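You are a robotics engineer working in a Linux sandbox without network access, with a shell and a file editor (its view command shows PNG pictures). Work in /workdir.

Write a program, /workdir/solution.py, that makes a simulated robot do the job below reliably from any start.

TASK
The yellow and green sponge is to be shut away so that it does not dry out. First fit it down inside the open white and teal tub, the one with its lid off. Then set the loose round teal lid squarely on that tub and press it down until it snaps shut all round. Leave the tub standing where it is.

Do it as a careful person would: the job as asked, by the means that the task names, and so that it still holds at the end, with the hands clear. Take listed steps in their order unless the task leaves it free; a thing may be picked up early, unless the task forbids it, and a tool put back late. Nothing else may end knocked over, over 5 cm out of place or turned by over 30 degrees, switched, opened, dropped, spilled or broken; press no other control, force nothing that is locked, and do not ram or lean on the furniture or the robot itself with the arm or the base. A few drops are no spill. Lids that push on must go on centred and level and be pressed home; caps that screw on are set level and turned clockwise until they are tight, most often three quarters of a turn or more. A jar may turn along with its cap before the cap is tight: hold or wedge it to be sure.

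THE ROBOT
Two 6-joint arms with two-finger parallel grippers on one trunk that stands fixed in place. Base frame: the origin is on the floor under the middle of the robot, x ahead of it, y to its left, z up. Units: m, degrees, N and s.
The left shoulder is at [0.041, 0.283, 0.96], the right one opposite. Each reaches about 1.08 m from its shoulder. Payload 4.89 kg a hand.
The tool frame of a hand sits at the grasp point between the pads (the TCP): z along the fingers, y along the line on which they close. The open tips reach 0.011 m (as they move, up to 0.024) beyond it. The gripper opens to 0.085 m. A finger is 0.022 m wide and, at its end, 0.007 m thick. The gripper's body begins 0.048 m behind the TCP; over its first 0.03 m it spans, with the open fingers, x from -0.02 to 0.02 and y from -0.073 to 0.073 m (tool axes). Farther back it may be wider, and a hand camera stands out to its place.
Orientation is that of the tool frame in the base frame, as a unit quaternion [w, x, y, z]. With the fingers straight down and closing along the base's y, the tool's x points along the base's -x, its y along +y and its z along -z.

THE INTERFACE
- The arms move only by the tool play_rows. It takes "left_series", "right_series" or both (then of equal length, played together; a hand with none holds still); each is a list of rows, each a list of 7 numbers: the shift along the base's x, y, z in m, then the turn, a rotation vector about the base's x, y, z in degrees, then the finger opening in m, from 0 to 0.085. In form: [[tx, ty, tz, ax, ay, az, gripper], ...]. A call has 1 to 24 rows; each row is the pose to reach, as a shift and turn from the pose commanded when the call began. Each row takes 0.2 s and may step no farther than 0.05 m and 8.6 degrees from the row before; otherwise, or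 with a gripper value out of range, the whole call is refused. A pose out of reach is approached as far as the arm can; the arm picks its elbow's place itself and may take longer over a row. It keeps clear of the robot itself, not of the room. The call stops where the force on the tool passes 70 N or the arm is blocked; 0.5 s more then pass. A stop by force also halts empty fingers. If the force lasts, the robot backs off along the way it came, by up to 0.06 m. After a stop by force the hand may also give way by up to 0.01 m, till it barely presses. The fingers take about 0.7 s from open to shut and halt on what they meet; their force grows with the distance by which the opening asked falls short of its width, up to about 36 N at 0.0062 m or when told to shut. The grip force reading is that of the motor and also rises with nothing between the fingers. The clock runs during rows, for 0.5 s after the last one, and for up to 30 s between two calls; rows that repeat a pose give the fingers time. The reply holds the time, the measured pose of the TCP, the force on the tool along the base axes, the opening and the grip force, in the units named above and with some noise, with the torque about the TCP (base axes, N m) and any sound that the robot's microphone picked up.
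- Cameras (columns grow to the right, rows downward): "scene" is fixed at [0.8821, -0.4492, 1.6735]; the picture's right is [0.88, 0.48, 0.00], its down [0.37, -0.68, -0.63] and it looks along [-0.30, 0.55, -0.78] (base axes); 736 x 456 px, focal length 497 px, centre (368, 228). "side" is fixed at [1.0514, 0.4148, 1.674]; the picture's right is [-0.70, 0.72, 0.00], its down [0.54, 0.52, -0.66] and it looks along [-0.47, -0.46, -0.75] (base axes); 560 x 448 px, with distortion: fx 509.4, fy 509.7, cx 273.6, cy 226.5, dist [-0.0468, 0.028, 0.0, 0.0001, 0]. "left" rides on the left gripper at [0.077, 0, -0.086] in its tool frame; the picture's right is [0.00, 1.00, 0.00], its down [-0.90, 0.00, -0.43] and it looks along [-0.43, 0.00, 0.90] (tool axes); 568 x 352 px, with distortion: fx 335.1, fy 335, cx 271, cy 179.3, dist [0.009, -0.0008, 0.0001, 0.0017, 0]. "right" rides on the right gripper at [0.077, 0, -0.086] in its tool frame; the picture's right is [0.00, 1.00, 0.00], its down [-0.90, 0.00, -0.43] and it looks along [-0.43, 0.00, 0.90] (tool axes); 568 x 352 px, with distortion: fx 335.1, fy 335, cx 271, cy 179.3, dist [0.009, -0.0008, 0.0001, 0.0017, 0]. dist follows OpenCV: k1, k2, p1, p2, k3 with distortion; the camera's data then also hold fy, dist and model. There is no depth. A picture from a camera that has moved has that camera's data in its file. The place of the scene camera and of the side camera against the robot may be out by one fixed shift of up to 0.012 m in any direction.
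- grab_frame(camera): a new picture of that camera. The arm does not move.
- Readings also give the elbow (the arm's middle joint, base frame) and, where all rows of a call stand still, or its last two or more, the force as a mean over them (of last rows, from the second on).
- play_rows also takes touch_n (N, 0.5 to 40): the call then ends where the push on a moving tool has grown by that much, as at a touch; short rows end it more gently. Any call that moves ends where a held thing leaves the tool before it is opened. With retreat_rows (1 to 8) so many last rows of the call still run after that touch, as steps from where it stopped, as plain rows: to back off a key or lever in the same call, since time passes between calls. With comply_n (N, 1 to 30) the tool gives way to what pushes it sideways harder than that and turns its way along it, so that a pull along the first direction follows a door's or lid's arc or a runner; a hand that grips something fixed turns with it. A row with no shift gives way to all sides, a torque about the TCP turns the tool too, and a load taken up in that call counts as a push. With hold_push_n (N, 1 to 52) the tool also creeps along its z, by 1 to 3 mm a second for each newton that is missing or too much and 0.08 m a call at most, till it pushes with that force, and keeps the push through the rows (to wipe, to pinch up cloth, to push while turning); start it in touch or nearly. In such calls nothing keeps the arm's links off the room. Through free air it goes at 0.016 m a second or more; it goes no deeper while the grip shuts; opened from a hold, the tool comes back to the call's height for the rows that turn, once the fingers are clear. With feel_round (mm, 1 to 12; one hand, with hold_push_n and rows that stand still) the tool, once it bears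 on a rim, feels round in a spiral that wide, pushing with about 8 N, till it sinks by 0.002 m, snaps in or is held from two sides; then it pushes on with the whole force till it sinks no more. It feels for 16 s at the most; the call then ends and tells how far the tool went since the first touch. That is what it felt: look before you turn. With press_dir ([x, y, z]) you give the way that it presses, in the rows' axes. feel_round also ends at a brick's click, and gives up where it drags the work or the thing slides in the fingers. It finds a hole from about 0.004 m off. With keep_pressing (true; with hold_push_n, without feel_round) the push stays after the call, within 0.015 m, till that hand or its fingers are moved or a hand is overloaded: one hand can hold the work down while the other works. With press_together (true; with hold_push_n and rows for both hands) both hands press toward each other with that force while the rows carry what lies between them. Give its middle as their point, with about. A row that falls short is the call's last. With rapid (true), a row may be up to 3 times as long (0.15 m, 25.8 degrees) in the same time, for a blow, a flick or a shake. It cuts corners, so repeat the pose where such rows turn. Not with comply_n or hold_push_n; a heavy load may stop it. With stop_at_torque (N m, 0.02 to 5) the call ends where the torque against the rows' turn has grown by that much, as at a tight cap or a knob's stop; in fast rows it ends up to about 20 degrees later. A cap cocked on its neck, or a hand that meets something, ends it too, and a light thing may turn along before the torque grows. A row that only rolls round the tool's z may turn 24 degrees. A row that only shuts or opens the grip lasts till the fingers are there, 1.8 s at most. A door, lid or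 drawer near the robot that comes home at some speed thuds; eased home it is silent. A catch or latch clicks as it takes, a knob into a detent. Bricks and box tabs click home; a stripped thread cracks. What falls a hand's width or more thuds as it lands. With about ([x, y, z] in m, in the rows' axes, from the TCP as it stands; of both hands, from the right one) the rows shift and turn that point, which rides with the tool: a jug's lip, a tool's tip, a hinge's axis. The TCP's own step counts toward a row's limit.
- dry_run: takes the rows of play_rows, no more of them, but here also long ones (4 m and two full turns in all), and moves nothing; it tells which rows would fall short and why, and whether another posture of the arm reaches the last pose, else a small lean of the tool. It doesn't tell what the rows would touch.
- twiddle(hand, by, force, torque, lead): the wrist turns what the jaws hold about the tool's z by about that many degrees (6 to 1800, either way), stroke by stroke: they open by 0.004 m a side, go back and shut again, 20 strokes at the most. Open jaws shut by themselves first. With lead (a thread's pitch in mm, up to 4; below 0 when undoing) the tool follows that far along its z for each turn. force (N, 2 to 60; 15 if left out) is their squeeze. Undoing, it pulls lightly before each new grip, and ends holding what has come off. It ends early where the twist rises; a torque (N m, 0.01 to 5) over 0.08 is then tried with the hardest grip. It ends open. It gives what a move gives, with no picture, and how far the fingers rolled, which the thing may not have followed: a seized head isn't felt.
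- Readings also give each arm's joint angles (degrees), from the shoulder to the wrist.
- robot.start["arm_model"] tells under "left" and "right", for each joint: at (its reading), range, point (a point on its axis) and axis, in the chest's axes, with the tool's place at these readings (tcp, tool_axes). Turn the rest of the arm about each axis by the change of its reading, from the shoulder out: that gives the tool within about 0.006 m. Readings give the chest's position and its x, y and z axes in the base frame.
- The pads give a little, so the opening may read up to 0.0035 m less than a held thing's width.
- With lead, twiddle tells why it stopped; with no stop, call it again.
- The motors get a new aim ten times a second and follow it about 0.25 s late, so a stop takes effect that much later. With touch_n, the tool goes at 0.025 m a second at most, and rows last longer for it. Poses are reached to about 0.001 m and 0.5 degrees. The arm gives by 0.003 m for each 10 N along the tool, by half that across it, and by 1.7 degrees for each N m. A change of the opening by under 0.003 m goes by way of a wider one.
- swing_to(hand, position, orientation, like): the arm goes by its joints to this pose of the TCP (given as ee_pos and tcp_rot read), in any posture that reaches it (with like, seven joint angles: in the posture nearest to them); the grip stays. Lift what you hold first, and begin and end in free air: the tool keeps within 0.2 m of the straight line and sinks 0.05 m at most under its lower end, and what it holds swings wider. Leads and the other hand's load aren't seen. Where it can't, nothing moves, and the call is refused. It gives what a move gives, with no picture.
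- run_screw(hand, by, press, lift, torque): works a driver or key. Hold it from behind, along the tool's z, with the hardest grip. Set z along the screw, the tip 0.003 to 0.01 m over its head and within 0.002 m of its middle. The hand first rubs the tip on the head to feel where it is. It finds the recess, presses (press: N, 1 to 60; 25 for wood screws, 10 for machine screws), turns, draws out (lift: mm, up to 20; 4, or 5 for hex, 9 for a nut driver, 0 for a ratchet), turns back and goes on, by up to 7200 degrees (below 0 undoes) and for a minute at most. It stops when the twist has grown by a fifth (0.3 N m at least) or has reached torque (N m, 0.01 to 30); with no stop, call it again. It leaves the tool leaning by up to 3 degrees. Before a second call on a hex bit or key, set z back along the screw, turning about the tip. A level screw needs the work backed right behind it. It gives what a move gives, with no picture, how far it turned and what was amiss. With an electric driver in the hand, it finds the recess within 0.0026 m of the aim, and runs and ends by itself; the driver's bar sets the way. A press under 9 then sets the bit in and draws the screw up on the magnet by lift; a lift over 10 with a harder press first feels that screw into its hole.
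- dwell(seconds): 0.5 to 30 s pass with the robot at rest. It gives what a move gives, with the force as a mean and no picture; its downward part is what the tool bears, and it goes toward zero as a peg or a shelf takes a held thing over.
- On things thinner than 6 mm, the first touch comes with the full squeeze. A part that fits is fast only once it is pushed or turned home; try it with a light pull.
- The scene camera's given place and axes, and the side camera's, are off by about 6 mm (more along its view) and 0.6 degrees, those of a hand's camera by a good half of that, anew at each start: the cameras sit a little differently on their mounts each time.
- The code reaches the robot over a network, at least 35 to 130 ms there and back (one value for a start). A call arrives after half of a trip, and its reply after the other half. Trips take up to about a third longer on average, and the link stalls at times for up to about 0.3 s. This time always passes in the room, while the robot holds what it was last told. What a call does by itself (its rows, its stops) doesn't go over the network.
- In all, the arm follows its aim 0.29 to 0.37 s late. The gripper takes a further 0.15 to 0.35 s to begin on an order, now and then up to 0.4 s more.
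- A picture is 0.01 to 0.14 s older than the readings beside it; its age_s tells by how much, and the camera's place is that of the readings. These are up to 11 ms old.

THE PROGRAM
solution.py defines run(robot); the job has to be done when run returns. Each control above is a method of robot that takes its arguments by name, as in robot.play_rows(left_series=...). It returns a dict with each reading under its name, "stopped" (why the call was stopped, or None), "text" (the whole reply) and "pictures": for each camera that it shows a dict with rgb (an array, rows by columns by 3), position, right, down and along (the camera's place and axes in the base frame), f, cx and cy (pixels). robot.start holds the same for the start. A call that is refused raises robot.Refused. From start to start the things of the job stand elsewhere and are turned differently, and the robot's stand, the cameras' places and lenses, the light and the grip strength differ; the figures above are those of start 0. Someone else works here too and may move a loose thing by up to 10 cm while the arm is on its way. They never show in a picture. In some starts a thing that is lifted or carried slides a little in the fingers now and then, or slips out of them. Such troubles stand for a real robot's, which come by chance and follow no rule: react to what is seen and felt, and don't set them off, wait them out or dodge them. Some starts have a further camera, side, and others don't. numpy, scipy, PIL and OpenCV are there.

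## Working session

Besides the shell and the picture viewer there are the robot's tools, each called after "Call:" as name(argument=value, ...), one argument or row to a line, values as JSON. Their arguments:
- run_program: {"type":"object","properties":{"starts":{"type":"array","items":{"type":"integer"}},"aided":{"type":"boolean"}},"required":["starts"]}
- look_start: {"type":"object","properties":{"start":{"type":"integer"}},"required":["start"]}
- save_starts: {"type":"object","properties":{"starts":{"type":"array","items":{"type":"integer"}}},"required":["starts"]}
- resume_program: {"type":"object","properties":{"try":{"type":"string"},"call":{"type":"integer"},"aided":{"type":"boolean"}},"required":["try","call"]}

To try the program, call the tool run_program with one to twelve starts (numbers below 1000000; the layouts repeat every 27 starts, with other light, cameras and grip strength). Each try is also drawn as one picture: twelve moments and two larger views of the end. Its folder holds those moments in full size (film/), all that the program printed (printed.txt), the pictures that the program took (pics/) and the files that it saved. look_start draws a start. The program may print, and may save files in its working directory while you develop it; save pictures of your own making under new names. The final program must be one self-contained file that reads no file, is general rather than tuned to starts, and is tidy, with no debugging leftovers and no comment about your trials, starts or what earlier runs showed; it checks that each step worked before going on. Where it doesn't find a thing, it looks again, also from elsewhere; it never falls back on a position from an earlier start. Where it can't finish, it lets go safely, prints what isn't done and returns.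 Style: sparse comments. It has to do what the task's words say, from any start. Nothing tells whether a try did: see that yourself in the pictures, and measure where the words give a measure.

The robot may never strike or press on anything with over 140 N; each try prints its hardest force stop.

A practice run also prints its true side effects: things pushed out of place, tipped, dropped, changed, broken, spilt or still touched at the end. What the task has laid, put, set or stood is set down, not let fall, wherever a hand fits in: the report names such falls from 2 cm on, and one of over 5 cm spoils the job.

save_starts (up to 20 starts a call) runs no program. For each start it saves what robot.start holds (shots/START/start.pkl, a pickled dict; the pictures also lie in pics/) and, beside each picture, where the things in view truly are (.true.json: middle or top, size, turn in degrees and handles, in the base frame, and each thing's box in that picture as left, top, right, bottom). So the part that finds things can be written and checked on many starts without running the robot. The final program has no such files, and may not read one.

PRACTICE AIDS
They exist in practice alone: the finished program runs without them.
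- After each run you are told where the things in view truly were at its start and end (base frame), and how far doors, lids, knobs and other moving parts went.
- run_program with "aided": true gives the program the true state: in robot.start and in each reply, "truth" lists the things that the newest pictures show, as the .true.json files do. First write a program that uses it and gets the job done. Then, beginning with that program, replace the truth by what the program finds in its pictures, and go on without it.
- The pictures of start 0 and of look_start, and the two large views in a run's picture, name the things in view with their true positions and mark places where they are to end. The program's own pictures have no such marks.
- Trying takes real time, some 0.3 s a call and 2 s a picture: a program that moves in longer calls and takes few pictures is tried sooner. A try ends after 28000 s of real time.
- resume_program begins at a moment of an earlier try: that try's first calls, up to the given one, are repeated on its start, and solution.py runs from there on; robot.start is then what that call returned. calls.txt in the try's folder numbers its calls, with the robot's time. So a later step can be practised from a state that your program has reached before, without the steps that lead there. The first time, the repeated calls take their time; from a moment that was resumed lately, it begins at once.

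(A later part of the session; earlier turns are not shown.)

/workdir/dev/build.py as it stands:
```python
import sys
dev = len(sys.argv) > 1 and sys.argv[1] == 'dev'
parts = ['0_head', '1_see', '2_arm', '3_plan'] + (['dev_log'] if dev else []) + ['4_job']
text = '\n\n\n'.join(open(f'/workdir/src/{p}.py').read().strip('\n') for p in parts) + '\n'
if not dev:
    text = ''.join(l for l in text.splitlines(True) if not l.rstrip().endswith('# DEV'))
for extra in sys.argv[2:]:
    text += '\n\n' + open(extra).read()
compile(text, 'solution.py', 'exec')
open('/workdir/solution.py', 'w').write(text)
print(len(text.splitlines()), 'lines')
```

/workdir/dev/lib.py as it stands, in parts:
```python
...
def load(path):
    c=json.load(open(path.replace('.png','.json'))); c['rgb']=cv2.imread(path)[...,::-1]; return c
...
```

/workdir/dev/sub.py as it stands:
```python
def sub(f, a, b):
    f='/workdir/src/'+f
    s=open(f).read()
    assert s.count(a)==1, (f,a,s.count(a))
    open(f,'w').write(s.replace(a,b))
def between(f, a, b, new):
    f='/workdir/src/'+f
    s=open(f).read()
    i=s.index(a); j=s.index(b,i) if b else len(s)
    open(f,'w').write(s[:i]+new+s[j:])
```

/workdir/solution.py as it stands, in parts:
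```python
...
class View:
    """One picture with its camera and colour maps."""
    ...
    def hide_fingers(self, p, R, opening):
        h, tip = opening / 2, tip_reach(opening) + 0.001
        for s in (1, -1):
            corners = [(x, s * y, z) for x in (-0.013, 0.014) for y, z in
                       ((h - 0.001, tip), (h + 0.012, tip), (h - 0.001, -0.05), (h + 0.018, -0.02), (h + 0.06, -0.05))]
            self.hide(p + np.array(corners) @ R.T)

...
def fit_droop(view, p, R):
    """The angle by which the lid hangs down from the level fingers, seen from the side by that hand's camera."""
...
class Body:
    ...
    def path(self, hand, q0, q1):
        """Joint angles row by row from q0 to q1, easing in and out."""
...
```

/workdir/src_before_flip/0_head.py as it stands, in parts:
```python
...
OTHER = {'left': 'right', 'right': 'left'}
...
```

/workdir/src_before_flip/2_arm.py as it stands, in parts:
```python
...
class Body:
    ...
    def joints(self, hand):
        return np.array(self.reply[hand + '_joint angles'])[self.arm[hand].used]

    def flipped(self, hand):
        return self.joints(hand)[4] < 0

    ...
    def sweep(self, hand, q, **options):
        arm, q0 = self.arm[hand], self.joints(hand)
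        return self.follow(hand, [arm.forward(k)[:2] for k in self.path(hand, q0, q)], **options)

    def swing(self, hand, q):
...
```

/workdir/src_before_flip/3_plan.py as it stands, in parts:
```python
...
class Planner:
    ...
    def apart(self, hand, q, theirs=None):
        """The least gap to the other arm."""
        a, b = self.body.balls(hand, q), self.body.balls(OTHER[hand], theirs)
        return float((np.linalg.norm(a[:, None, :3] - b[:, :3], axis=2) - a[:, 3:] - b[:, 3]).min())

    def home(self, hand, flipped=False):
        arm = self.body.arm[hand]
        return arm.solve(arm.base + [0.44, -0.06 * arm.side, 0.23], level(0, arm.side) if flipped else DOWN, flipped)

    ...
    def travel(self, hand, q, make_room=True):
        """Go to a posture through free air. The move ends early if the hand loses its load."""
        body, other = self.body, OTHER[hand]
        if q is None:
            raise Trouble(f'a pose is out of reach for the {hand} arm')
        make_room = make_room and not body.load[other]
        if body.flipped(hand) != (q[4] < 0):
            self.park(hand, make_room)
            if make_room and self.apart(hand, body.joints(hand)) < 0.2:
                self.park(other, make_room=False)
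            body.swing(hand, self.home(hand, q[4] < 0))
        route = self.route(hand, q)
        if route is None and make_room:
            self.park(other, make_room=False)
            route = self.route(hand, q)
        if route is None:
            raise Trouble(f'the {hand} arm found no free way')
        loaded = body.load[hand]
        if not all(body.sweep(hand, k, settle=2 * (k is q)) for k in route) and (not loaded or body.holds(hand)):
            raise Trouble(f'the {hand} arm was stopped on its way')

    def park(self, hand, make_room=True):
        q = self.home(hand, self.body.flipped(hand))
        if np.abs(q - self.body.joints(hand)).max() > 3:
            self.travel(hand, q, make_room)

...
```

```bash
cd /workdir && python3 - <<'E'
exec(open('dev/sub.py').read())
sub('3_plan.py','''            self.park(hand, make_room)
            if make_room and self.apart(hand, body.joints(hand)) < 0.2:
                self.park(other, make_room=False)
            body.swing(hand, self.home(hand, q[4] < 0))
''','''            self.flip_wrist(hand, make_room)
''')
sub('3_plan.py','''    def park(self, hand, make_room=True):
''','''    def flip_wrist(self, hand, make_room):
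        """Change between fingers down and fingers level, close to the body."""
        body = self.body
        self.park(hand, make_room)
        arc = np.linspace(body.joints(hand), self.home(hand, not body.flipped(hand)), 7)
        if make_room and min(self.apart(hand, q) for q in arc) < 0.1:
            self.park(OTHER[hand], make_room=False)
        # A swing has to stay near a straight line, so the first part of the arc goes by rows.
        body.sweep(hand, arc[1])
        body.swing(hand, arc[-1])

    def park(self, hand, make_room=True):
''')
E
python3 dev/build.py dev && sed -n 60,200p dev/fake.py | tail -30; nproc; time timeout 550 python3 dev/fake.py 0 54 2>&1 | tail -60
```

```text
1537 lines
    c=np.array(th['sponge']['corners']); W.frame=turn(UP,bearing(max([flat(c[1]-c[0]),flat(c[2]-c[1])],key=norm)))
    W.sponge=np.r_[th['sponge']['centre'][:2],0.8735]
    W.lid=np.r_[np.array(LIDS[s])/100,0.863]
    W.normal=UP; W.calls=0; W.notes=set(); W.touched=set()
    thing=rng.choice(['tub','sponge','lid']); rad=dict(tub=0.052,sponge=0.05,lid=0.055)
    while True:
        d=heading(rng.uniform(0,360))*rng.uniform(0.04,0.1); p=where(thing)+d
        if p[0]-W.edge>rad[thing] and p[0]-W.edge<0.28 and all(norm(flat(p-where(k)))>rad[k]+rad[thing]+0.01 for k in rad if k!=thing): break
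    def move():
        W.move=None
        if thing not in W.touched and seed>=27:
            setattr(W,thing,p)
            if thing=='sponge': W.frame=turn(UP,rng.uniform(-30,30))@W.frame
    W.move=move; W.when=0 if not STALE else rng.integers(0,{'sponge':9,'tub':40,'lid':40}[thing])
    j=Job(rb); W.plan=j.plan; t=time.time(); res='ok'
    for h in HANDS: put(j.body,h,j.body.joints(h))
    try:
        j.eyes.map_worktop(); j.stow_sponge(); j.shut_tub(); j.clear_hands()
    except Exception as e:
        res='FAIL '+repr(e)+' '+'>'.join(f.name for f in traceback.extract_tb(e.__traceback__)[1:] if f.name!='new')
        if VERB: traceback.print_exc()
    return f'{seed} {thing} {d[:2].round(3)} tub {W.tub[:2].round(3)} when {W.when} calls {W.calls} {res} {sorted(W.notes)} {time.time()-t:.0f}s'
STALE=os.environ.get('STALE')=='1'
if __name__=='__main__':
    if len(sys.argv)==2:
        VERB=True; print(scenario(int(sys.argv[1])))
    else:
        import multiprocessing as mp
        with mp.Pool(os.cpu_count()) as pool:
            for r in pool.imap(scenario,range(int(sys.argv[1]),int(sys.argv[2]))): print(r,flush=True)
2
0 lid [-0.005  0.042] tub [0.735 0.004] when 0 calls 93 ok [] 3s
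1 sponge [ 0.046 -0.015] tub [ 0.863 -0.033] when 0 calls 92 ok [] 3s
2 lid [-0.027  0.085] tub [0.928 0.112] when 0 calls 96 ok [] 3s
3 lid [0.007 0.088] tub [ 0.894 -0.056] when 0 calls 94 ok [] 3s
4 lid [0.067 0.037] tub [ 0.87 -0.04] when 0 calls 111 ok ['relay'] 5s
5 lid [-0.01   0.042] tub [0.82  0.023] when 0 calls 97 ok [] 4s
6 sponge [ 0.024 -0.033] tub [ 0.886 -0.095] when 0 calls 92 ok [] 3s
7 lid [ 0.069 -0.052] tub [0.776 0.083] when 0 calls 95 ok [] 3s
8 lid [ 0.059 -0.005] tub [ 0.895 -0.036] when 0 calls 94 ok [] 3s
9 sponge [-0.017  0.074] tub [0.895 0.02 ] when 0 calls 100 ok [] 4s
10 lid [0.024 0.087] tub [ 0.945 -0.091] when 0 calls 93 ok [] 3s
11 tub [0.048 0.009] tub [0.841 0.048] when 0 calls 104 ok [] 4s
12 sponge [ 0.049 -0.017] tub [0.703 0.108] when 0 calls 94 ok [] 3s
13 lid [ 0.054 -0.07 ] tub [0.723 0.055] when 0 calls 92 ok [] 3s
14 tub [ 0.05 -0.06] tub [0.808 0.068] when 0 calls 92 ok [] 3s
15 lid [0.071 0.021] tub [0.778 0.031] when 0 calls 96 ok [] 3s
16 sponge [-0.041  0.019] tub [0.847 0.066] when 0 calls 93 ok [] 3s
17 lid [0.039 0.062] tub [ 0.768 -0.17 ] when 0 calls 90 ok [] 2s
18 lid [-0.012 -0.056] tub [0.83  0.093] when 0 calls 95 ok [] 3s
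19 sponge [ 0.05  -0.025] tub [0.786 0.02 ] when 0 calls 95 ok [] 3s
20 lid [-0.046  0.011] tub [ 0.889 -0.08 ] when 0 calls 92 ok [] 3s
21 tub [0.066 0.041] tub [0.75 0.03] when 0 calls 96 ok [] 3s
22 lid [0.014 0.043] tub [ 0.879 -0.059] when 0 calls 94 ok [] 3s
23 tub [-0.03  -0.037] tub [0.87  0.009] when 0 calls 94 ok [] 3s
24 sponge [-0.062  0.042] tub [0.79  0.054] when 0 calls 94 ok [] 3s
25 sponge [0.053 0.   ] tub [0.827 0.066] when 0 calls 93 ok [] 3s
26 lid [0.004 0.044] tub [ 0.781 -0.026] when 0 calls 90 ok [] 3s
27 tub [ 0.01  -0.039] tub [ 0.745 -0.035] when 0 calls 91 ok [] 3s
28 sponge [ 0.064 -0.057] tub [ 0.863 -0.033] when 0 calls 92 ok [] 3s
29 lid [-0.071 -0.003] tub [0.928 0.112] when 0 calls 96 ok [] 3s
30 tub [-0.041  0.02 ] tub [ 0.853 -0.036] when 0 calls 93 ok [] 3s
31 sponge [-0.079  0.014] tub [ 0.87 -0.04] when 0 calls 92 ok [] 3s
32 lid [-0.056 -0.027] tub [0.82  0.023] when 0 calls 97 ok [] 4s
33 lid [-0.002  0.075] tub [ 0.886 -0.095] when 0 calls 92 ok [] 3s
34 tub [ 0.038 -0.039] tub [0.814 0.044] when 0 calls 95 ok [] 3s
35 tub [-0.093  0.025] tub [ 0.802 -0.011] when 0 calls 93 ok [] 3s
36 sponge [-0.075  0.056] tub [0.895 0.02 ] when 0 calls 101 ok [] 4s
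37 tub [-0.023 -0.038] tub [ 0.922 -0.129] when 0 calls 93 ok [] 3s
38 tub [0.087 0.022] tub [0.928 0.07 ] when 0 calls 103 ok [] 3s
39 lid [-0.047 -0.012] tub [0.703 0.108] when 0 calls 103 ok ['drag lid'] 4s
40 sponge [-0.034 -0.09 ] tub [0.723 0.055] when 0 calls 91 ok [] 3s
41 sponge [ 0.005 -0.047] tub [0.808 0.068] when 0 calls 94 ok [] 3s
42 tub [-0.085  0.034] tub [0.693 0.065] when 0 calls 92 ok [] 3s
43 sponge [0.04  0.011] tub [0.847 0.066] when 0 calls 94 ok [] 3s
44 lid [-0.003  0.064] tub [ 0.768 -0.17 ] when 0 calls 90 ok [] 2s
45 lid [-0.053 -0.036] tub [0.83  0.093] when 0 calls 95 ok [] 3s
46 sponge [0.05  0.026] tub [0.786 0.02 ] when 0 calls 94 ok [] 3s
47 tub [ 0.002 -0.068] tub [ 0.891 -0.148] when 0 calls 94 ok [] 3s
48 tub [ 0.049 -0.057] tub [ 0.799 -0.027] when 0 calls 93 ok [] 3s
49 tub [-0.053 -0.035] tub [ 0.826 -0.094] when 0 calls 112 ok ['relay'] 5s
50 lid [ 0.037 -0.063] tub [0.87  0.009] when 0 calls 94 ok [] 4s
51 sponge [-0.019  0.052] tub [0.79  0.054] when 0 calls 96 ok [] 4s
52 lid [-0.064 -0.032] tub [0.827 0.066] when 0 calls 93 ok [] 3s
53 lid [-0.012 -0.059] tub [ 0.781 -0.026] when 0 calls 90 ok [] 3s
real	1m27.570s
user	2m50.238s
sys	0m0.181s
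```

```bash
cd /workdir && python3 dev/build.py && grep -nE "DEV|NOTE|LOG|truth|open\(|pickle|import os|noside" solution.py; awk 'length>120' solution.py | wc -l; python3 - <<'E'
import ast,re
src=open('/workdir/solution.py').read()
t=ast.parse(src)
names=[n.name for n in ast.walk(t) if isinstance(n,(ast.FunctionDef,ast.ClassDef))]
for n in t.body:
    if isinstance(n,ast.Assign):
        for k in ast.walk(n.targets[0]):
            if isinstance(k,ast.Name): names.append(k.id)
    if isinstance(n,(ast.Import,ast.ImportFrom)): names+= [a.asname or a.name for a in n.names]
print('unused', [n for n in set(names) if len(re.findall(r'\b'+n+r'\b',src))<2])
for f in ast.walk(t):
    if isinstance(f,ast.FunctionDef):
        st={k.id for k in ast.walk(f) if isinstance(k,ast.Name) and isinstance(k.ctx,ast.Store)}|{a.arg for a in f.args.args}
        ld={k.id for k in ast.walk(f) if isinstance(k,ast.Name) and isinstance(k.ctx,ast.Load)}
        u=st-ld-{'_','self'}
        if u: print(f.name,u)
attrs={k.attr for k in ast.walk(t) if isinstance(k,ast.Attribute) and isinstance(k.ctx,ast.Store)}-{k.attr for k in ast.walk(t) if isinstance(k,ast.Attribute) and isinstance(k.ctx,ast.Load)}
print('attrs',attrs)
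E
md5sum solution.py
```

```text
1486 lines
0
unused ['run']
attrs set()
184e01598fa358af8299163be7823af9  solution.py
```

Call:
run_program(
  starts=[3022,3023,3024,3025,3026,3027,3028,3029,3030,3031,3032,3033],
  aided=false,
)

```text
start 3022: the program ran to its end; ended at 269 s after 118 calls; force stops 0; side effects: none; picture: runs/032_start3022/film.png
truly, at the start (base frame, m): sponge middle [0.769, -0.196, 0.874]; stain powder tub middle [0.827, 0.066, 0.921], turned -78.0 degrees
truly, at the end (base frame, m): sponge middle [0.812, 0.058, 0.909]; stain powder tub middle [0.824, 0.06, 0.921], turned -77.0 degrees
truly, parts that move: top drawer slides from 0 (shut) to 440 (open) mm: 0 at the start, 0 to 0 on the way, 0 at the end; right cupboard door turns from 0 (shut) to 95 (open) degrees: 0 at the start, 0 to 0 on the way, 0 at the end
The sponge is in the tub and the lid has snapped shut.

start 3023: the program ran to its end; ended at 253 s after 114 calls; force stops 0; side effects: none; picture: runs/032_start3023/film.png
truly, at the start (base frame, m): sponge middle [0.832, -0.41, 0.874]; stain powder tub middle [0.781, -0.026, 0.921], turned -104.0 degrees; lid middle [0.82, 0.2, 0.863], turned -90.0 degrees
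truly, at the end (base frame, m): sponge middle [0.771, -0.03, 0.909]; stain powder tub middle [0.78, -0.029, 0.921], turned -103.0 degrees
truly, parts that move: top drawer slides from 0 (shut) to 440 (open) mm: 0 at the start, 0 to 0 on the way, 0 at the end; second drawer slides from 0 (shut) to 440 (open) mm: 0 at the start, 0 to 0 on the way, 0 at the end; right cupboard door turns from 0 (shut) to 95 (open) degrees: 0 at the start, 0 to 0 on the way, 0 at the end
The sponge is in the tub and the lid has snapped shut.

start 3024: the program ran to its end; ended at 259 s after 113 calls; force stops 0; side effects: none; picture: runs/032_start3024/film.png
truly, at the start (base frame, m): sponge middle [0.868, -0.094, 0.874]; stain powder tub middle [0.735, 0.004, 0.921], turned 56.0 degrees
truly, at the end (base frame, m): sponge middle [0.728, -0.004, 0.909]; stain powder tub middle [0.733, 0.004, 0.921], turned 60.0 degrees
truly, parts that move: top drawer slides from 0 (shut) to 440 (open) mm: 0 at the start, 0 to 0 on the way, 0 at the end; second drawer slides from 0 (shut) to 440 (open) mm: 0 at the start, 0 to 0 on the way, 0 at the end; right cupboard door turns from 0 (shut) to 95 (open) degrees: 0 at the start, 0 to 0 on the way, 0 at the end
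The sponge is in the tub and the lid has snapped shut.

start 3025: the program ran to its end; ended at 253 s after 112 calls; force stops 0; side effects: none; picture: runs/032_start3025/film.png
truly, at the start (base frame, m): sponge middle [0.896, -0.232, 0.874]; stain powder tub middle [0.863, -0.033, 0.921], turned -112.0 degrees
truly, at the end (base frame, m): sponge middle [0.857, -0.041, 0.909]; stain powder tub middle [0.864, -0.033, 0.921], turned -110.0 degrees
truly, parts that move: top drawer slides from 0 (shut) to 440 (open) mm: 0 at the start, 0 to 0 on the way, 0 at the end; second drawer slides from 0 (shut) to 440 (open) mm: 0 at the start, 0 to 0 on the way, 0 at the end; right cupboard door turns from 0 (shut) to 95 (open) degrees: 0 at the start, 0 to 0 on the way, 0 at the end
The sponge is in the tub and the lid has snapped shut.

start 3026: the program ran to its end; ended at 273 s after 118 calls; force stops 0; side effects: none; picture: runs/032_start3026/film.png
truly, at the start (base frame, m): sponge middle [0.963, -0.112, 0.874]; stain powder tub middle [0.928, 0.112, 0.921], turned -8.0 degrees
truly, at the end (base frame, m): sponge middle [0.938, 0.115, 0.909]; stain powder tub middle [0.929, 0.11, 0.921], turned -8.0 degrees
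truly, parts that move: top drawer slides from 0 (shut) to 440 (open) mm: 0 at the start, 0 to 0 on the way, 0 at the end; right cupboard door turns from 0 (shut) to 95 (open) degrees: 0 at the start, 0 to 0 on the way, 0 at the end
The sponge is in the tub and the lid has snapped shut.

start 3027: the program ran to its end; ended at 271 s after 117 calls; force stops 0; side effects: none; picture: runs/032_start3027/film.png
truly, at the start (base frame, m): sponge middle [0.821, -0.33, 0.874]; stain powder tub middle [0.894, -0.056, 0.921], turned -81.0 degrees
truly, at the end (base frame, m): sponge middle [0.879, -0.062, 0.909]; stain powder tub middle [0.891, -0.061, 0.921], turned -80.0 degrees
truly, parts that move: top drawer slides from 0 (shut) to 440 (open) mm: 0 at the start, 0 to 0 on the way, 0 at the end; second drawer slides from 0 (shut) to 440 (open) mm: 0 at the start, 0 to 0 on the way, 0 at the end; right cupboard door turns from 0 (shut) to 95 (open) degrees: 0 at the start, 0 to 0 on the way, 0 at the end
The sponge is in the tub and the lid has snapped shut.

start 3028: the program ran to its end; ended at 291 s after 135 calls; force stops 0; side effects: none; picture: runs/032_start3028/film.png
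truly, at the start (base frame, m): sponge middle [0.924, -0.208, 0.874]; stain powder tub middle [0.87, -0.04, 0.921], turned 2.0 degrees
truly, at the end (base frame, m): sponge middle [0.859, -0.045, 0.909]; stain powder tub middle [0.867, -0.041, 0.921], turned 2.0 degrees
truly, parts that move: top drawer slides from 0 (shut) to 440 (open) mm: 0 at the start, 0 to 0 on the way, 0 at the end; second drawer slides from 0 (shut) to 440 (open) mm: 0 at the start, 0 to 0 on the way, 0 at the end; right cupboard door turns from 0 (shut) to 95 (open) degrees: 0 at the start, 0 to 0 on the way, 0 at the end
The sponge is in the tub and the lid has snapped shut.

start 3029: the program ran to its end; ended at 281 s after 123 calls; force stops 0; side effects: none; picture: runs/032_start3029/film.png
truly, at the start (base frame, m): sponge middle [0.763, -0.29, 0.874]; stain powder tub middle [0.82, 0.023, 0.921], turned 57.0 degrees
truly, at the end (base frame, m): sponge middle [0.804, 0.015, 0.909]; stain powder tub middle [0.816, 0.021, 0.921], turned 58.0 degrees
truly, parts that move: top drawer slides from 0 (shut) to 440 (open) mm: 0 at the start, 0 to 0 on the way, 0 at the end; right cupboard door turns from 0 (shut) to 95 (open) degrees: 0 at the start, 0 to 0 on the way, 0 at the end
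The sponge is in the tub and the lid has snapped shut.

start 3030: the program ran to its end; ended at 252 s after 116 calls; force stops 0; side effects: none; picture: runs/032_start3030/film.png
truly, at the start (base frame, m): sponge middle [0.813, -0.227, 0.874]; stain powder tub middle [0.886, -0.095, 0.921], turned -107.0 degrees
truly, at the end (base frame, m): sponge middle [0.876, -0.101, 0.909]; stain powder tub middle [0.885, -0.095, 0.921], turned -106.0 degrees
truly, parts that move: top drawer slides from 0 (shut) to 440 (open) mm: 0 at the start, 0 to 0 on the way, 0 at the end; second drawer slides from 0 (shut) to 440 (open) mm: 0 at the start, 0 to 0 on the way, 0 at the end; right cupboard door turns from 0 (shut) to 95 (open) degrees: 0 at the start, 0 to 0 on the way, 0 at the end
The sponge is in the tub and the lid has snapped shut.

start 3031: the program ran to its end; ended at 259 s after 117 calls; force stops 0; side effects: none; picture: runs/032_start3031/film.png
truly, at the start (base frame, m): sponge middle [0.909, -0.138, 0.874]; stain powder tub middle [0.776, 0.083, 0.921], turned -43.0 degrees
truly, at the end (base frame, m): sponge middle [0.772, 0.075, 0.909]; stain powder tub middle [0.777, 0.083, 0.921], turned -43.0 degrees; lid middle [0.777, 0.083, 0.982], turned -114.0 degrees
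truly, parts that move: top drawer slides from 0 (shut) to 440 (open) mm: 0 at the start, 0 to 0 on the way, 0 at the end; right cupboard door turns from 0 (shut) to 95 (open) degrees: 0 at the start, 0 to 0 on the way, 0 at the end
The sponge is in the tub and the lid has snapped shut.

start 3032: the program ran to its end; ended at 269 s after 115 calls; force stops 0; side effects: none; picture: runs/032_start3032/film.png
truly, at the start (base frame, m): sponge middle [0.743, -0.255, 0.874]; stain powder tub middle [0.895, -0.036, 0.921], turned 144.0 degrees
truly, at the end (base frame, m): sponge middle [0.888, -0.039, 0.909]; stain powder tub middle [0.896, -0.036, 0.921], turned 146.0 degrees
truly, parts that move: top drawer slides from 0 (shut) to 440 (open) mm: 0 at the start, 0 to 0 on the way, 0 at the end; second drawer slides from 0 (shut) to 440 (open) mm: 0 at the start, 0 to 0 on the way, 0 at the end; right cupboard door turns from 0 (shut) to 95 (open) degrees: 0 at the start, 0 to 0 on the way, 0 at the end
The sponge is in the tub and the lid has snapped shut.

start 3033: the program ran to its end; ended at 268 s after 116 calls; force stops 0; side effects: none; picture: runs/032_start3033/film.png
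truly, at the start (base frame, m): sponge middle [0.825, -0.27, 0.874]; stain powder tub middle [0.895, 0.02, 0.921], turned -117.0 degrees
truly, at the end (base frame, m): sponge middle [0.89, 0.016, 0.909]; stain powder tub middle [0.896, 0.017, 0.921], turned -118.0 degrees
truly, parts that move: top drawer slides from 0 (shut) to 440 (open) mm: 0 at the start, 0 to 0 on the way, 0 at the end; right cupboard door turns from 0 (shut) to 95 (open) degrees: 0 at the start, 0 to 0 on the way, 0 at the end
The sponge is in the tub and the lid has snapped shut.
```

```bash
cd /workdir && python3 - <<'E'
from PIL import Image, ImageDraw
import glob
fs=sorted(glob.glob('runs/032_start*/film.png'))
print(Image.open(fs[0]).size)
W,H=400,180
M=Image.new('RGB',(3*W,4*H))
for i,f in enumerate(fs):
    im=Image.open(f).convert('RGB').crop((130,820,530,1000))
    ImageDraw.Draw(im).text((4,4),f.split('/')[1],fill=(255,0,0))
    M.paste(im,((i%3)*W,(i//3)*H))
M.save('/tmp/end032.png')
E
ls runs/032_start3028 runs/032_start3028/film runs/032_start3028/pics; head -12 runs/032_start3028/calls.txt | cut -c1-220; for d in runs/032_*; do echo $d swings $(grep -c swing_to $d/calls.txt) snap $(grep -ci snap $d/calls.txt) refused $(grep -ci refus $d/calls.txt); done
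```

```text
(1280, 1000)
runs/032_start3028:
calls.txt
film
film.png
pics
printed.txt
solution.py

runs/032_start3028/film:
00_0s.png
01_16s.png
02_34s.png
03_61s.png
04_79s.png
05_99s.png
06_119s.png
07_142s.png
08_171s.png
09_215s.png
10_259s.png
11_291s.png

runs/032_start3028/pics:
000_left.json
000_left.png
000_right.json
000_right.png
000_scene.json
000_scene.png
000_side.json
000_side.png
004_scene.json
004_scene.png
005_side.json
005_side.png
006_left.json
006_left.png
007_right.json
007_right.png
011_right.json
011_right.png
014_right.json
014_right.png
023_right.json
023_right.png
040_right.json
040_right.png
045_right.json
045_right.png
056_left.json
056_left.png
074_right.json
074_right.png
076_left.json
076_left.png
090_left.json
090_left.png
105_left.json
105_left.png
117_left.json
117_left.png
123_right.json
123_right.png
124_left.json
124_left.png
126_left.json
126_left.png
127_right.json
127_right.png
133_right.json
133_right.png
141_right.json
141_right.png
146_right.json
146_right.png
1 2.9 s play_rows
2 6.0 s play_rows
3 6.0 s grab_frame
4 6.2 s grab_frame
5 6.4 s grab_frame
6 6.5 s grab_frame
7 16.4 s play_rows
8 18.3 s play_rows
9 18.4 s grab_frame
10 22.2 s play_rows
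11 22.3 s grab_frame
12 28.7 s play_rows
runs/032_start3022 swings 2 snap 0 refused 0
runs/032_start3023 swings 1 snap 0 refused 0
runs/032_start3024 swings 1 snap 0 refused 0
runs/032_start3025 swings 1 snap 0 refused 0
runs/032_start3026 swings 2 snap 0 refused 0
runs/032_start3027 swings 1 snap 0 refused 0
runs/032_start3028 swings 1 snap 0 refused 0
runs/032_start3029 swings 2 snap 0 refused 0
runs/032_start3030 swings 1 snap 0 refused 0
runs/032_start3031 swings 2 snap 0 refused 0
runs/032_start3032 swings 1 snap 0 refused 0
runs/032_start3033 swings 2 snap 0 refused 0
```

View /tmp/end032.png

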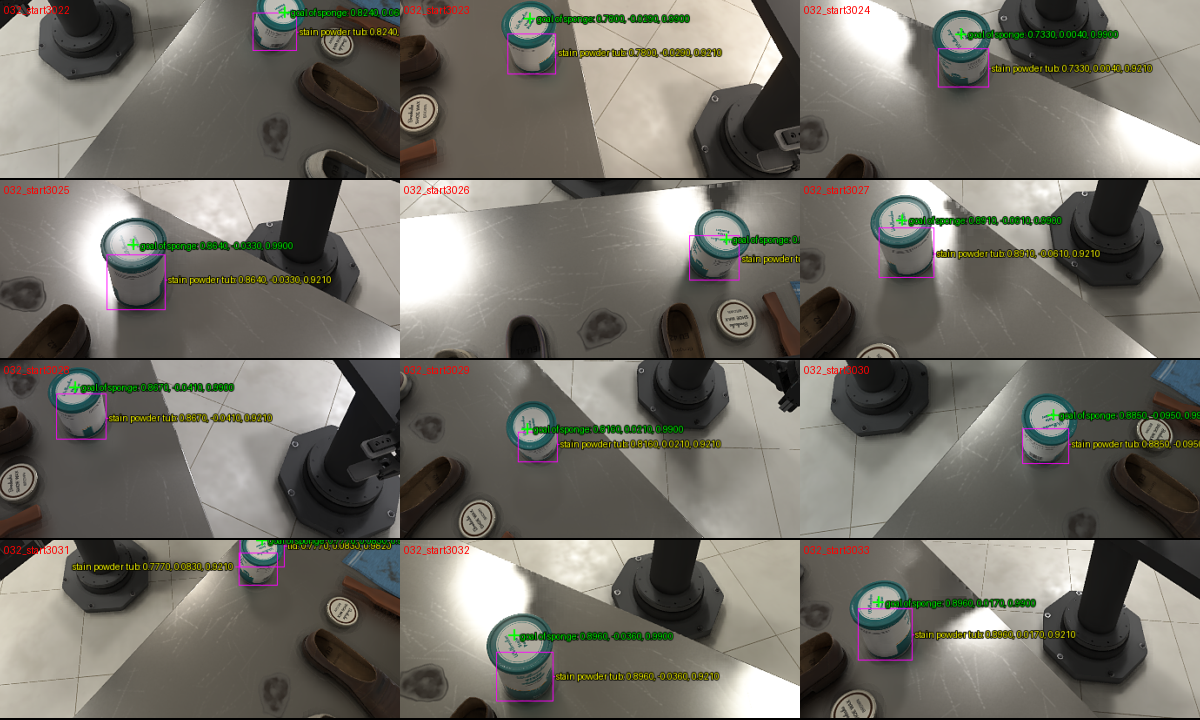

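View /workdir/runs/032_start3028/film.png

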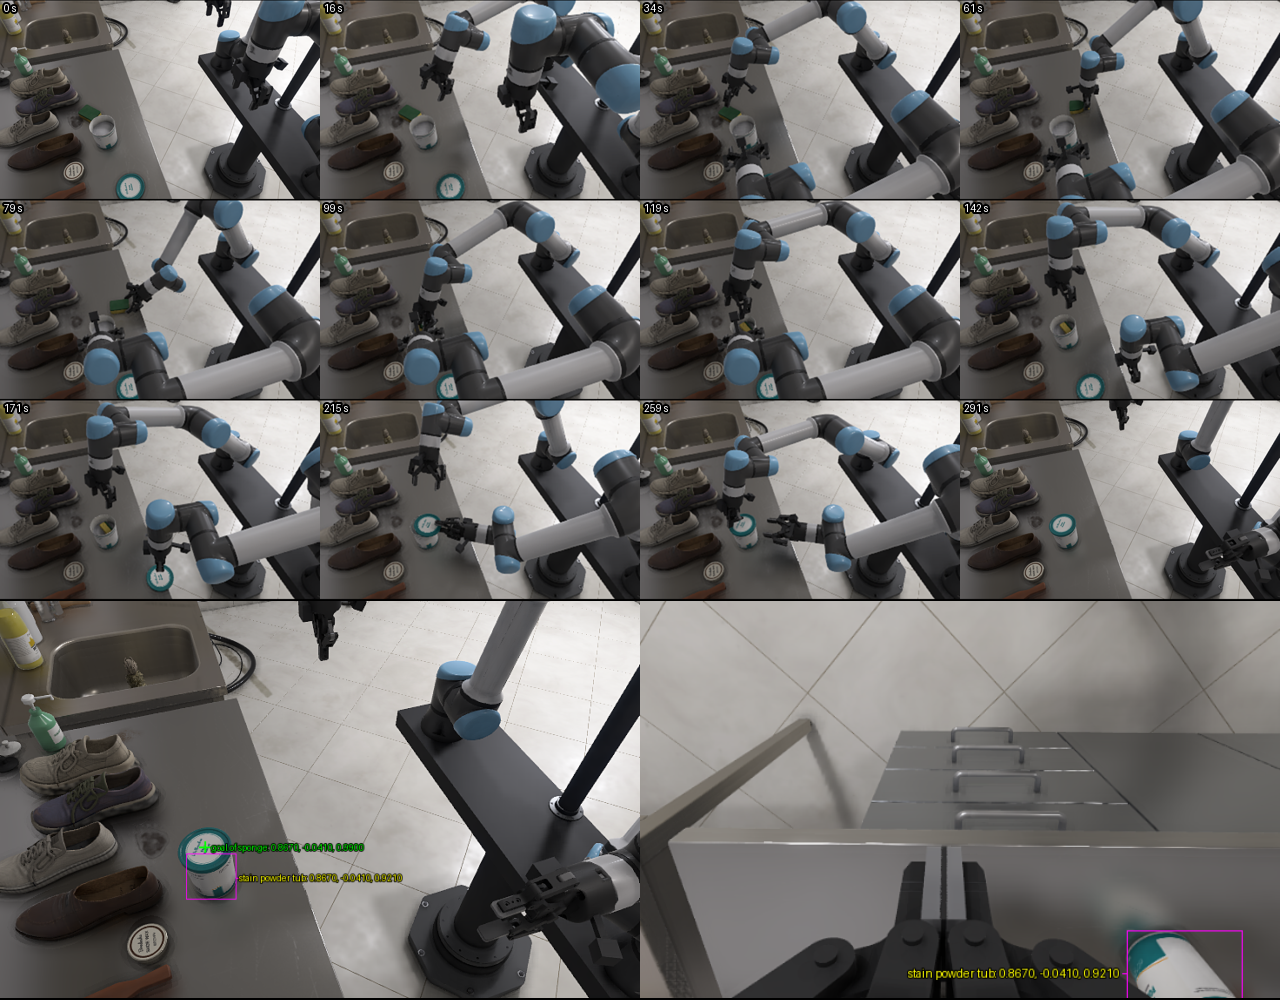

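```bash
cd /workdir && cat runs/032_start3028/pics/124_left.json | head -c 900; echo; cat > dev/held.py <<'E'
"""Droop of the held lid, re-measured from the saved hand pictures of a run."""
import sys,glob,json,numpy as np
sys.path.insert(0,'/workdir')
import solution as S
from PIL import Image, ImageDraw
run=sys.argv[1]
tiles=[]
cam=np.array([[0,1,0],[-0.903,0,-0.43],[-0.43,0,0.903]])
for d in sorted(glob.glob(f'/workdir/runs/{run}_start*')):
    out=[]; last=None
    for f in sorted(glob.glob(d+'/pics/*_left.json')+glob.glob(d+'/pics/*_right.json')):
        j=json.load(open(f))
        A=np.array([j[k] for k in('right','down','along')]); R=A.T@cam
        p=np.array(j['position'])-R@S.CAMERA_AT
        if abs(R[2,2])<0.1 and p[2]>1.01:
            j['rgb']=np.array(Image.open(f[:-4]+'png').convert('RGB'))
            v=S.View(j); v.hide_fingers(p,R,0.009)
            out.append(S.fit_droop(v,p,R)); last=f[:-4]+'png'
    n=len(glob.glob(d+'/pics/*.png'))
    print(d.split('/')[-1],'pictures',n,'droops',out)
    if last:
        im=Image.open(last).convert('RGB').resize((300,186)); ImageDraw.Draw(im).text((4,4),d.split('_start')[1]+' '+str(out),fill=(255,0,0)); tiles.append(im)
M=Image.new('RGB',(1200,186*((len(tiles)+3)//4)))
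for i,t in enumerate(tiles): M.paste(t,(i%4*300,i//4*186))
M.save(f'/tmp/held{run}.png')
E
python3 dev/held.py 032; python3 - <<'E'
from PIL import Image
M=Image.new('RGB',(1280,400))
for i,s in enumerate((3022,3031)):
    M.paste(Image.open(f'/workdir/runs/032_start{s}/film.png').convert('RGB').crop((0,600,640,1000)),(640*i,0))
M.save('/tmp/two.png')
E
```

```text
{"position": [0.6244, 0.2748, 1.039], "right": [0.0004, -0.0046, 1.0], "down": [-0.4327, -0.9016, -0.0039], "along": [0.9016, -0.4327, -0.0023], "f": 335.1, "cx": 271.0, "cy": 179.3, "fy": 335.0, "dist": [0.009, -0.0008, 0.0001, 0.0017, 0], "model": "radial", "age_s": 0.031}
032_start3022 pictures 24 droops [0, 0]
032_start3023 pictures 24 droops [0, 0]
032_start3024 pictures 24 droops [3, 3]
032_start3025 pictures 24 droops [6, 3]
032_start3026 pictures 24 droops [6, 6]
032_start3027 pictures 24 droops [6, 21]
032_start3028 pictures 26 droops [3, 3]
032_start3029 pictures 24 droops [0, 0]
032_start3030 pictures 24 droops [0, 0]
032_start3031 pictures 24 droops [0, 0]
032_start3032 pictures 24 droops [3, 3]
032_start3033 pictures 24 droops [0, 0]
```

View /tmp/held032.png

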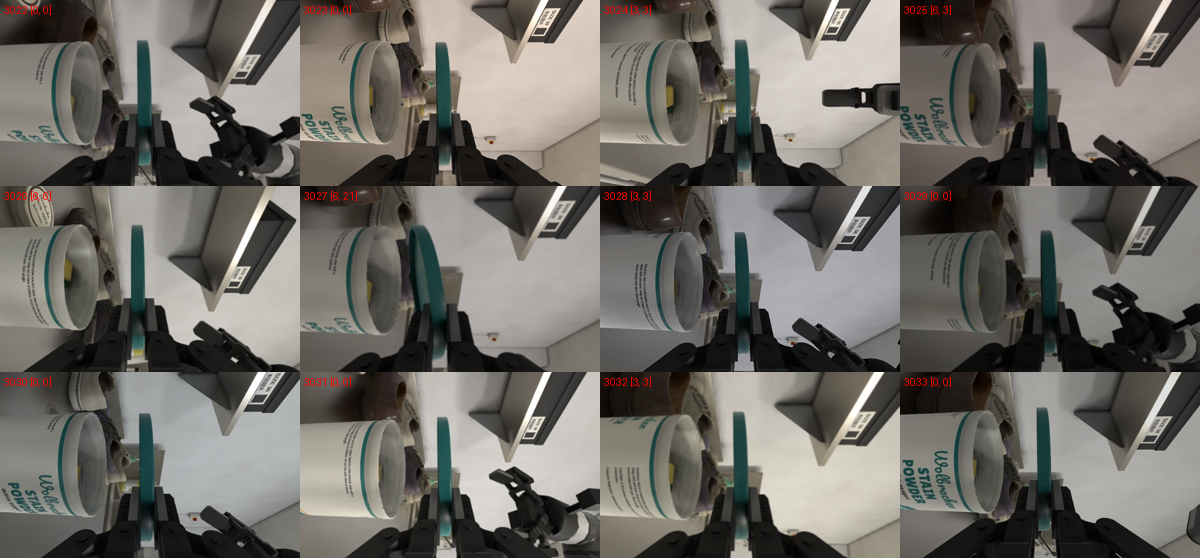

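View /tmp/two.png

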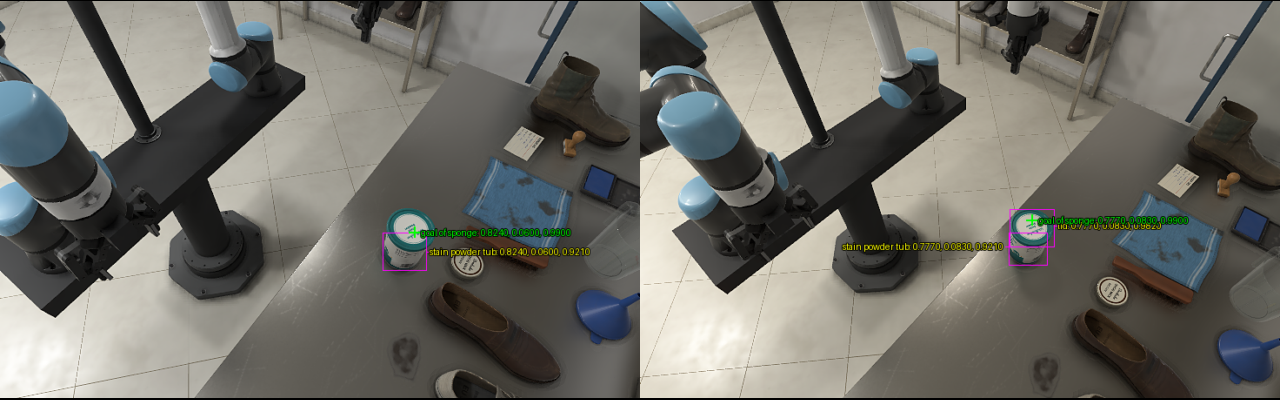

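```bash
cd /workdir && python3 -c "
import random
random.seed(5)
print([27*random.randrange(200,37000)+l for l in range(10,22)])
print([27*random.randrange(200,37000)+l for l in [22,23,24,0,1,2,4,7,10,11,12,20]])"
```

```text
[457390, 639803, 943284, 56713, 829319, 446082, 97162, 282950, 205731, 663274, 835400, 441714]
[679153, 967568, 185838, 446580, 28594, 388883, 727600, 499939, 327574, 694505, 287805, 132698]
```

Call:
run_program(
  starts=[457390,639803,943284,56713,829319,446082,97162,282950,205731,663274,835400,441714],
  aided=false,
)

```text
start 457390: the program ran to its end; ended at 260 s after 114 calls; force stops 0; side effects: none; picture: runs/033_start457390/film.png
truly, at the start (base frame, m): sponge middle [0.866, -0.474, 0.874]; stain powder tub middle [0.945, -0.091, 0.921], turned 27.0 degrees
truly, at the end (base frame, m): sponge middle [0.933, -0.089, 0.909]; stain powder tub middle [0.942, -0.091, 0.921], turned 28.0 degrees
truly, parts that move: top drawer slides from 0 (shut) to 440 (open) mm: 0 at the start, 0 to 0 on the way, 0 at the end; second drawer slides from 0 (shut) to 440 (open) mm: 0 at the start, 0 to 0 on the way, 0 at the end; right cupboard door turns from 0 (shut) to 95 (open) degrees: 0 at the start, 0 to 0 on the way, 0 at the end
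The sponge is in the tub and the lid has snapped shut.

start 639803: the program ran to its end; ended at 281 s after 126 calls; force stops 0; side effects: none; picture: runs/033_start639803/film.png
truly, at the start (base frame, m): sponge middle [0.913, -0.165, 0.874]; stain powder tub middle [0.841, 0.048, 0.921], turned 100.0 degrees
truly, at the end (base frame, m): sponge middle [0.832, 0.05, 0.909]; stain powder tub middle [0.841, 0.048, 0.921], turned 100.0 degrees
truly, parts that move: top drawer slides from 0 (shut) to 440 (open) mm: 0 at the start, 0 to 0 on the way, 0 at the end; right cupboard door turns from 0 (shut) to 95 (open) degrees: 0 at the start, 0 to 0 on the way, 0 at the end
The sponge is in the tub and the lid has snapped shut.

start 943284: the program ran to its end; ended at 257 s after 118 calls; force stops 0; side effects: none; picture: runs/033_start943284/film.png
truly, at the start (base frame, m): sponge middle [0.712, -0.135, 0.874]; stain powder tub middle [0.703, 0.108, 0.921], turned -77.0 degrees
truly, at the end (base frame, m): sponge middle [0.696, 0.103, 0.909]; stain powder tub middle [0.702, 0.107, 0.921], turned -78.0 degrees; lid middle [0.702, 0.107, 0.982], turned -121.0 degrees
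truly, parts that move: top drawer slides from 0 (shut) to 440 (open) mm: 0 at the start, 0 to 0 on the way, 0 at the end; second drawer slides from 0 (shut) to 440 (open) mm: 0 at the start, 0 to 0 on the way, 0 at the end; right cupboard door turns from 0 (shut) to 95 (open) degrees: 0 at the start, 0 to 0 on the way, 0 at the end
The sponge is in the tub and the lid has snapped shut.

start 56713: the program ran to its end; ended at 253 s after 117 calls; force stops 0; side effects: none; picture: runs/033_start56713/film.png
truly, at the start (base frame, m): sponge middle [0.727, -0.149, 0.874]; stain powder tub middle [0.723, 0.055, 0.921], turned 30.0 degrees; lid middle [0.77, 0.2, 0.863], turned -90.0 degrees
truly, at the end (base frame, m): sponge middle [0.71, 0.049, 0.909]; stain powder tub middle [0.721, 0.052, 0.921], turned 28.0 degrees; lid middle [0.721, 0.052, 0.982], turned -117.0 degrees
truly, parts that move: top drawer slides from 0 (shut) to 440 (open) mm: 0 at the start, 0 to 0 on the way, 0 at the end; right cupboard door turns from 0 (shut) to 95 (open) degrees: 0 at the start, 0 to 0 on the way, 0 at the end
The sponge is in the tub and the lid has snapped shut.

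start 829319: the program ran to its end; ended at 259 s after 119 calls; force stops 0; side effects: none; picture: runs/033_start829319/film.png
truly, at the start (base frame, m): sponge middle [0.847, -0.164, 0.874]; stain powder tub middle [0.808, 0.068, 0.921], turned 46.0 degrees
truly, at the end (base frame, m): sponge middle [0.799, 0.065, 0.91]; stain powder tub middle [0.809, 0.065, 0.921], turned 45.0 degrees
truly, parts that move: top drawer slides from 0 (shut) to 440 (open) mm: 0 at the start, 0 to 0 on the way, 0 at the end; right cupboard door turns from 0 (shut) to 95 (open) degrees: 0 at the start, 0 to 0 on the way, 0 at the end
The sponge is in the tub and the lid has snapped shut.

start 446082: the program ran to its end; ended at 276 s after 125 calls; force stops 0; side effects: none; picture: runs/033_start446082/film.png
truly, at the start (base frame, m): sponge middle [0.697, -0.12, 0.874]; stain powder tub middle [0.778, 0.031, 0.921], turned 75.0 degrees
truly, at the end (base frame, m): sponge middle [0.767, 0.023, 0.909]; stain powder tub middle [0.776, 0.028, 0.921], turned 77.0 degrees
truly, parts that move: top drawer slides from 0 (shut) to 440 (open) mm: 0 at the start, 0 to 0 on the way, 0 at the end; right cupboard door turns from 0 (shut) to 95 (open) degrees: 0 at the start, 0 to 0 on the way, 0 at the end
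The sponge is in the tub and the lid has snapped shut.

start 97162: the program ran to its end; ended at 266 s after 115 calls; force stops 0; side effects: none; picture: runs/033_start97162/film.png
truly, at the start (base frame, m): sponge middle [0.839, -0.155, 0.874]; stain powder tub middle [0.847, 0.066, 0.921], turned 69.0 degrees; lid middle [0.77, 0.25, 0.863], turned -90.0 degrees
truly, at the end (base frame, m): sponge middle [0.834, 0.064, 0.909]; stain powder tub middle [0.844, 0.066, 0.921], turned 67.0 degrees
truly, parts that move: top drawer slides from 0 (shut) to 440 (open) mm: 0 at the start, 0 to 0 on the way, 0 at the end; right cupboard door turns from 0 (shut) to 95 (open) degrees: 0 at the start, 0 to 0 on the way, 0 at the end
The sponge is in the tub and the lid has snapped shut.

start 282950: the program ran to its end; ended at 233 s after 113 calls; force stops 0; side effects: none; picture: runs/033_start282950/film.png
truly, at the start (base frame, m): sponge middle [0.803, -0.368, 0.874]; stain powder tub middle [0.768, -0.17, 0.921], turned -141.0 degrees
truly, at the end (base frame, m): sponge middle [0.762, -0.177, 0.909]; stain powder tub middle [0.77, -0.171, 0.921], turned -142.0 degrees; lid middle [0.77, -0.171, 0.982], turned -128.0 degrees
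truly, parts that move: top drawer slides from 0 (shut) to 440 (open) mm: 0 at the start, 0 to 0 on the way, 0 at the end; second drawer slides from 0 (shut) to 440 (open) mm: 0 at the start, 0 to 0 on the way, 0 at the end; right cupboard door turns from 0 (shut) to 95 (open) degrees: 0 at the start, 0 to 0 on the way, 0 at the end
The sponge is in the tub and the lid has snapped shut.

start 205731: the program ran to its end; ended at 268 s after 117 calls; force stops 0; side effects: none; picture: runs/033_start205731/film.png
truly, at the start (base frame, m): sponge middle [0.706, -0.201, 0.874]; stain powder tub middle [0.83, 0.093, 0.921], turned 129.0 degrees
truly, at the end (base frame, m): sponge middle [0.823, 0.082, 0.909]; stain powder tub middle [0.829, 0.091, 0.921], turned 130.0 degrees
truly, parts that move: top drawer slides from 0 (shut) to 440 (open) mm: 0 at the start, 0 to 0 on the way, 0 at the end; right cupboard door turns from 0 (shut) to 95 (open) degrees: 0 at the start, 0 to 0 on the way, 0 at the end
The sponge is in the tub and the lid has snapped shut.

start 663274: the program ran to its end; ended at 262 s after 117 calls; force stops 0; side effects: none; picture: runs/033_start663274/film.png
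truly, at the start (base frame, m): sponge middle [0.796, -0.255, 0.874]; stain powder tub middle [0.786, 0.02, 0.921], turned 87.0 degrees
truly, at the end (base frame, m): sponge middle [0.778, 0.011, 0.909]; stain powder tub middle [0.785, 0.018, 0.921], turned 87.0 degrees
truly, parts that move: top drawer slides from 0 (shut) to 440 (open) mm: 0 at the start, 0 to 0 on the way, 0 at the end; second drawer slides from 0 (shut) to 440 (open) mm: 0 at the start, 0 to 0 on the way, 0 at the end; right cupboard door turns from 0 (shut) to 95 (open) degrees: 0 at the start, 0 to 0 on the way, 0 at the end
The sponge is in the tub and the lid has snapped shut.

start 835400: the program ran to its end; ended at 260 s after 119 calls; force stops 0; side effects: none; picture: runs/033_start835400/film.png
truly, at the start (base frame, m): sponge middle [0.905, -0.262, 0.874]; stain powder tub middle [0.889, -0.08, 0.921], turned 50.0 degrees
truly, at the end (base frame, m): sponge middle [0.879, -0.087, 0.909]; stain powder tub middle [0.888, -0.082, 0.921], turned 50.0 degrees
truly, parts that move: top drawer slides from 0 (shut) to 440 (open) mm: 0 at the start, 0 to 0 on the way, 0 at the end; second drawer slides from 0 (shut) to 440 (open) mm: 0 at the start, 0 to 0 on the way, 0 at the end; right cupboard door turns from 0 (shut) to 95 (open) degrees: 0 at the start, 0 to 0 on the way, 0 at the end
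The sponge is in the tub and the lid has snapped shut.

start 441714: the program ran to its end; ended at 263 s after 117 calls; force stops 0; side effects: none; picture: runs/033_start441714/film.png
truly, at the start (base frame, m): sponge middle [0.846, -0.383, 0.874]; stain powder tub middle [0.75, 0.03, 0.921], turned 132.0 degrees
truly, at the end (base frame, m): sponge middle [0.741, 0.02, 0.909]; stain powder tub middle [0.751, 0.026, 0.921], turned 132.0 degrees
truly, parts that move: top drawer slides from 0 (shut) to 440 (open) mm: 0 at the start, 0 to 0 on the way, 0 at the end; second drawer slides from 0 (shut) to 440 (open) mm: 0 at the start, 0 to 0 on the way, 0 at the end; right cupboard door turns from 0 (shut) to 95 (open) degrees: 0 at the start, 0 to 0 on the way, 0 at the end
The sponge is in the tub and the lid has snapped shut.
```

```bash
cd /workdir && python3 dev/held.py 033; cat > dev/ends.py <<'E'
import sys,glob,numpy as np
from PIL import Image, ImageDraw
run=sys.argv[1]
fs=sorted(glob.glob(f'/workdir/runs/{run}_start*/film.png'))
M=Image.new('RGB',(1200,230*((len(fs)+3)//4)))
for i,f in enumerate(fs):
    im=Image.open(f).convert('RGB').crop((0,600,640,1000)); a=np.array(im).astype(int)
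    y,x=np.nonzero((a[...,0]>200)&(a[...,2]>200)&(a[...,1]<70))
    cx,cy=(int(x.mean()),int(y.mean())-12) if len(x) else (320,200)
    t=im.crop((cx-90,cy-69,cx+90,cy+69)).resize((300,230),Image.LANCZOS)
    ImageDraw.Draw(t).text((4,4),f.split('/')[-2],fill=(255,0,0)); M.paste(t,(i%4*300,i//4*230))
M.save(f'/tmp/end{run}.png')
E
python3 dev/ends.py 033; for d in runs/03[23]_*; do echo -n "$(ls $d/pics | grep -c 000_side.png)"; done; echo
```

```text
033_start205731 pictures 24 droops [6, 6]
033_start282950 pictures 24 droops [21, 21]
033_start441714 pictures 24 droops [24, 18]
033_start446082 pictures 25 droops [21, 21]
033_start457390 pictures 24 droops [3, 3]
033_start56713 pictures 24 droops [0, 0]
033_start639803 pictures 24 droops [3, 3]
033_start663274 pictures 24 droops [6, 6]
033_start829319 pictures 27 droops [0, 0, 0, 0]
033_start835400 pictures 24 droops [6, 6]
033_start943284 pictures 24 droops [3, 3]
033_start97162 pictures 24 droops [9, 9]
111111111111111111111111
```

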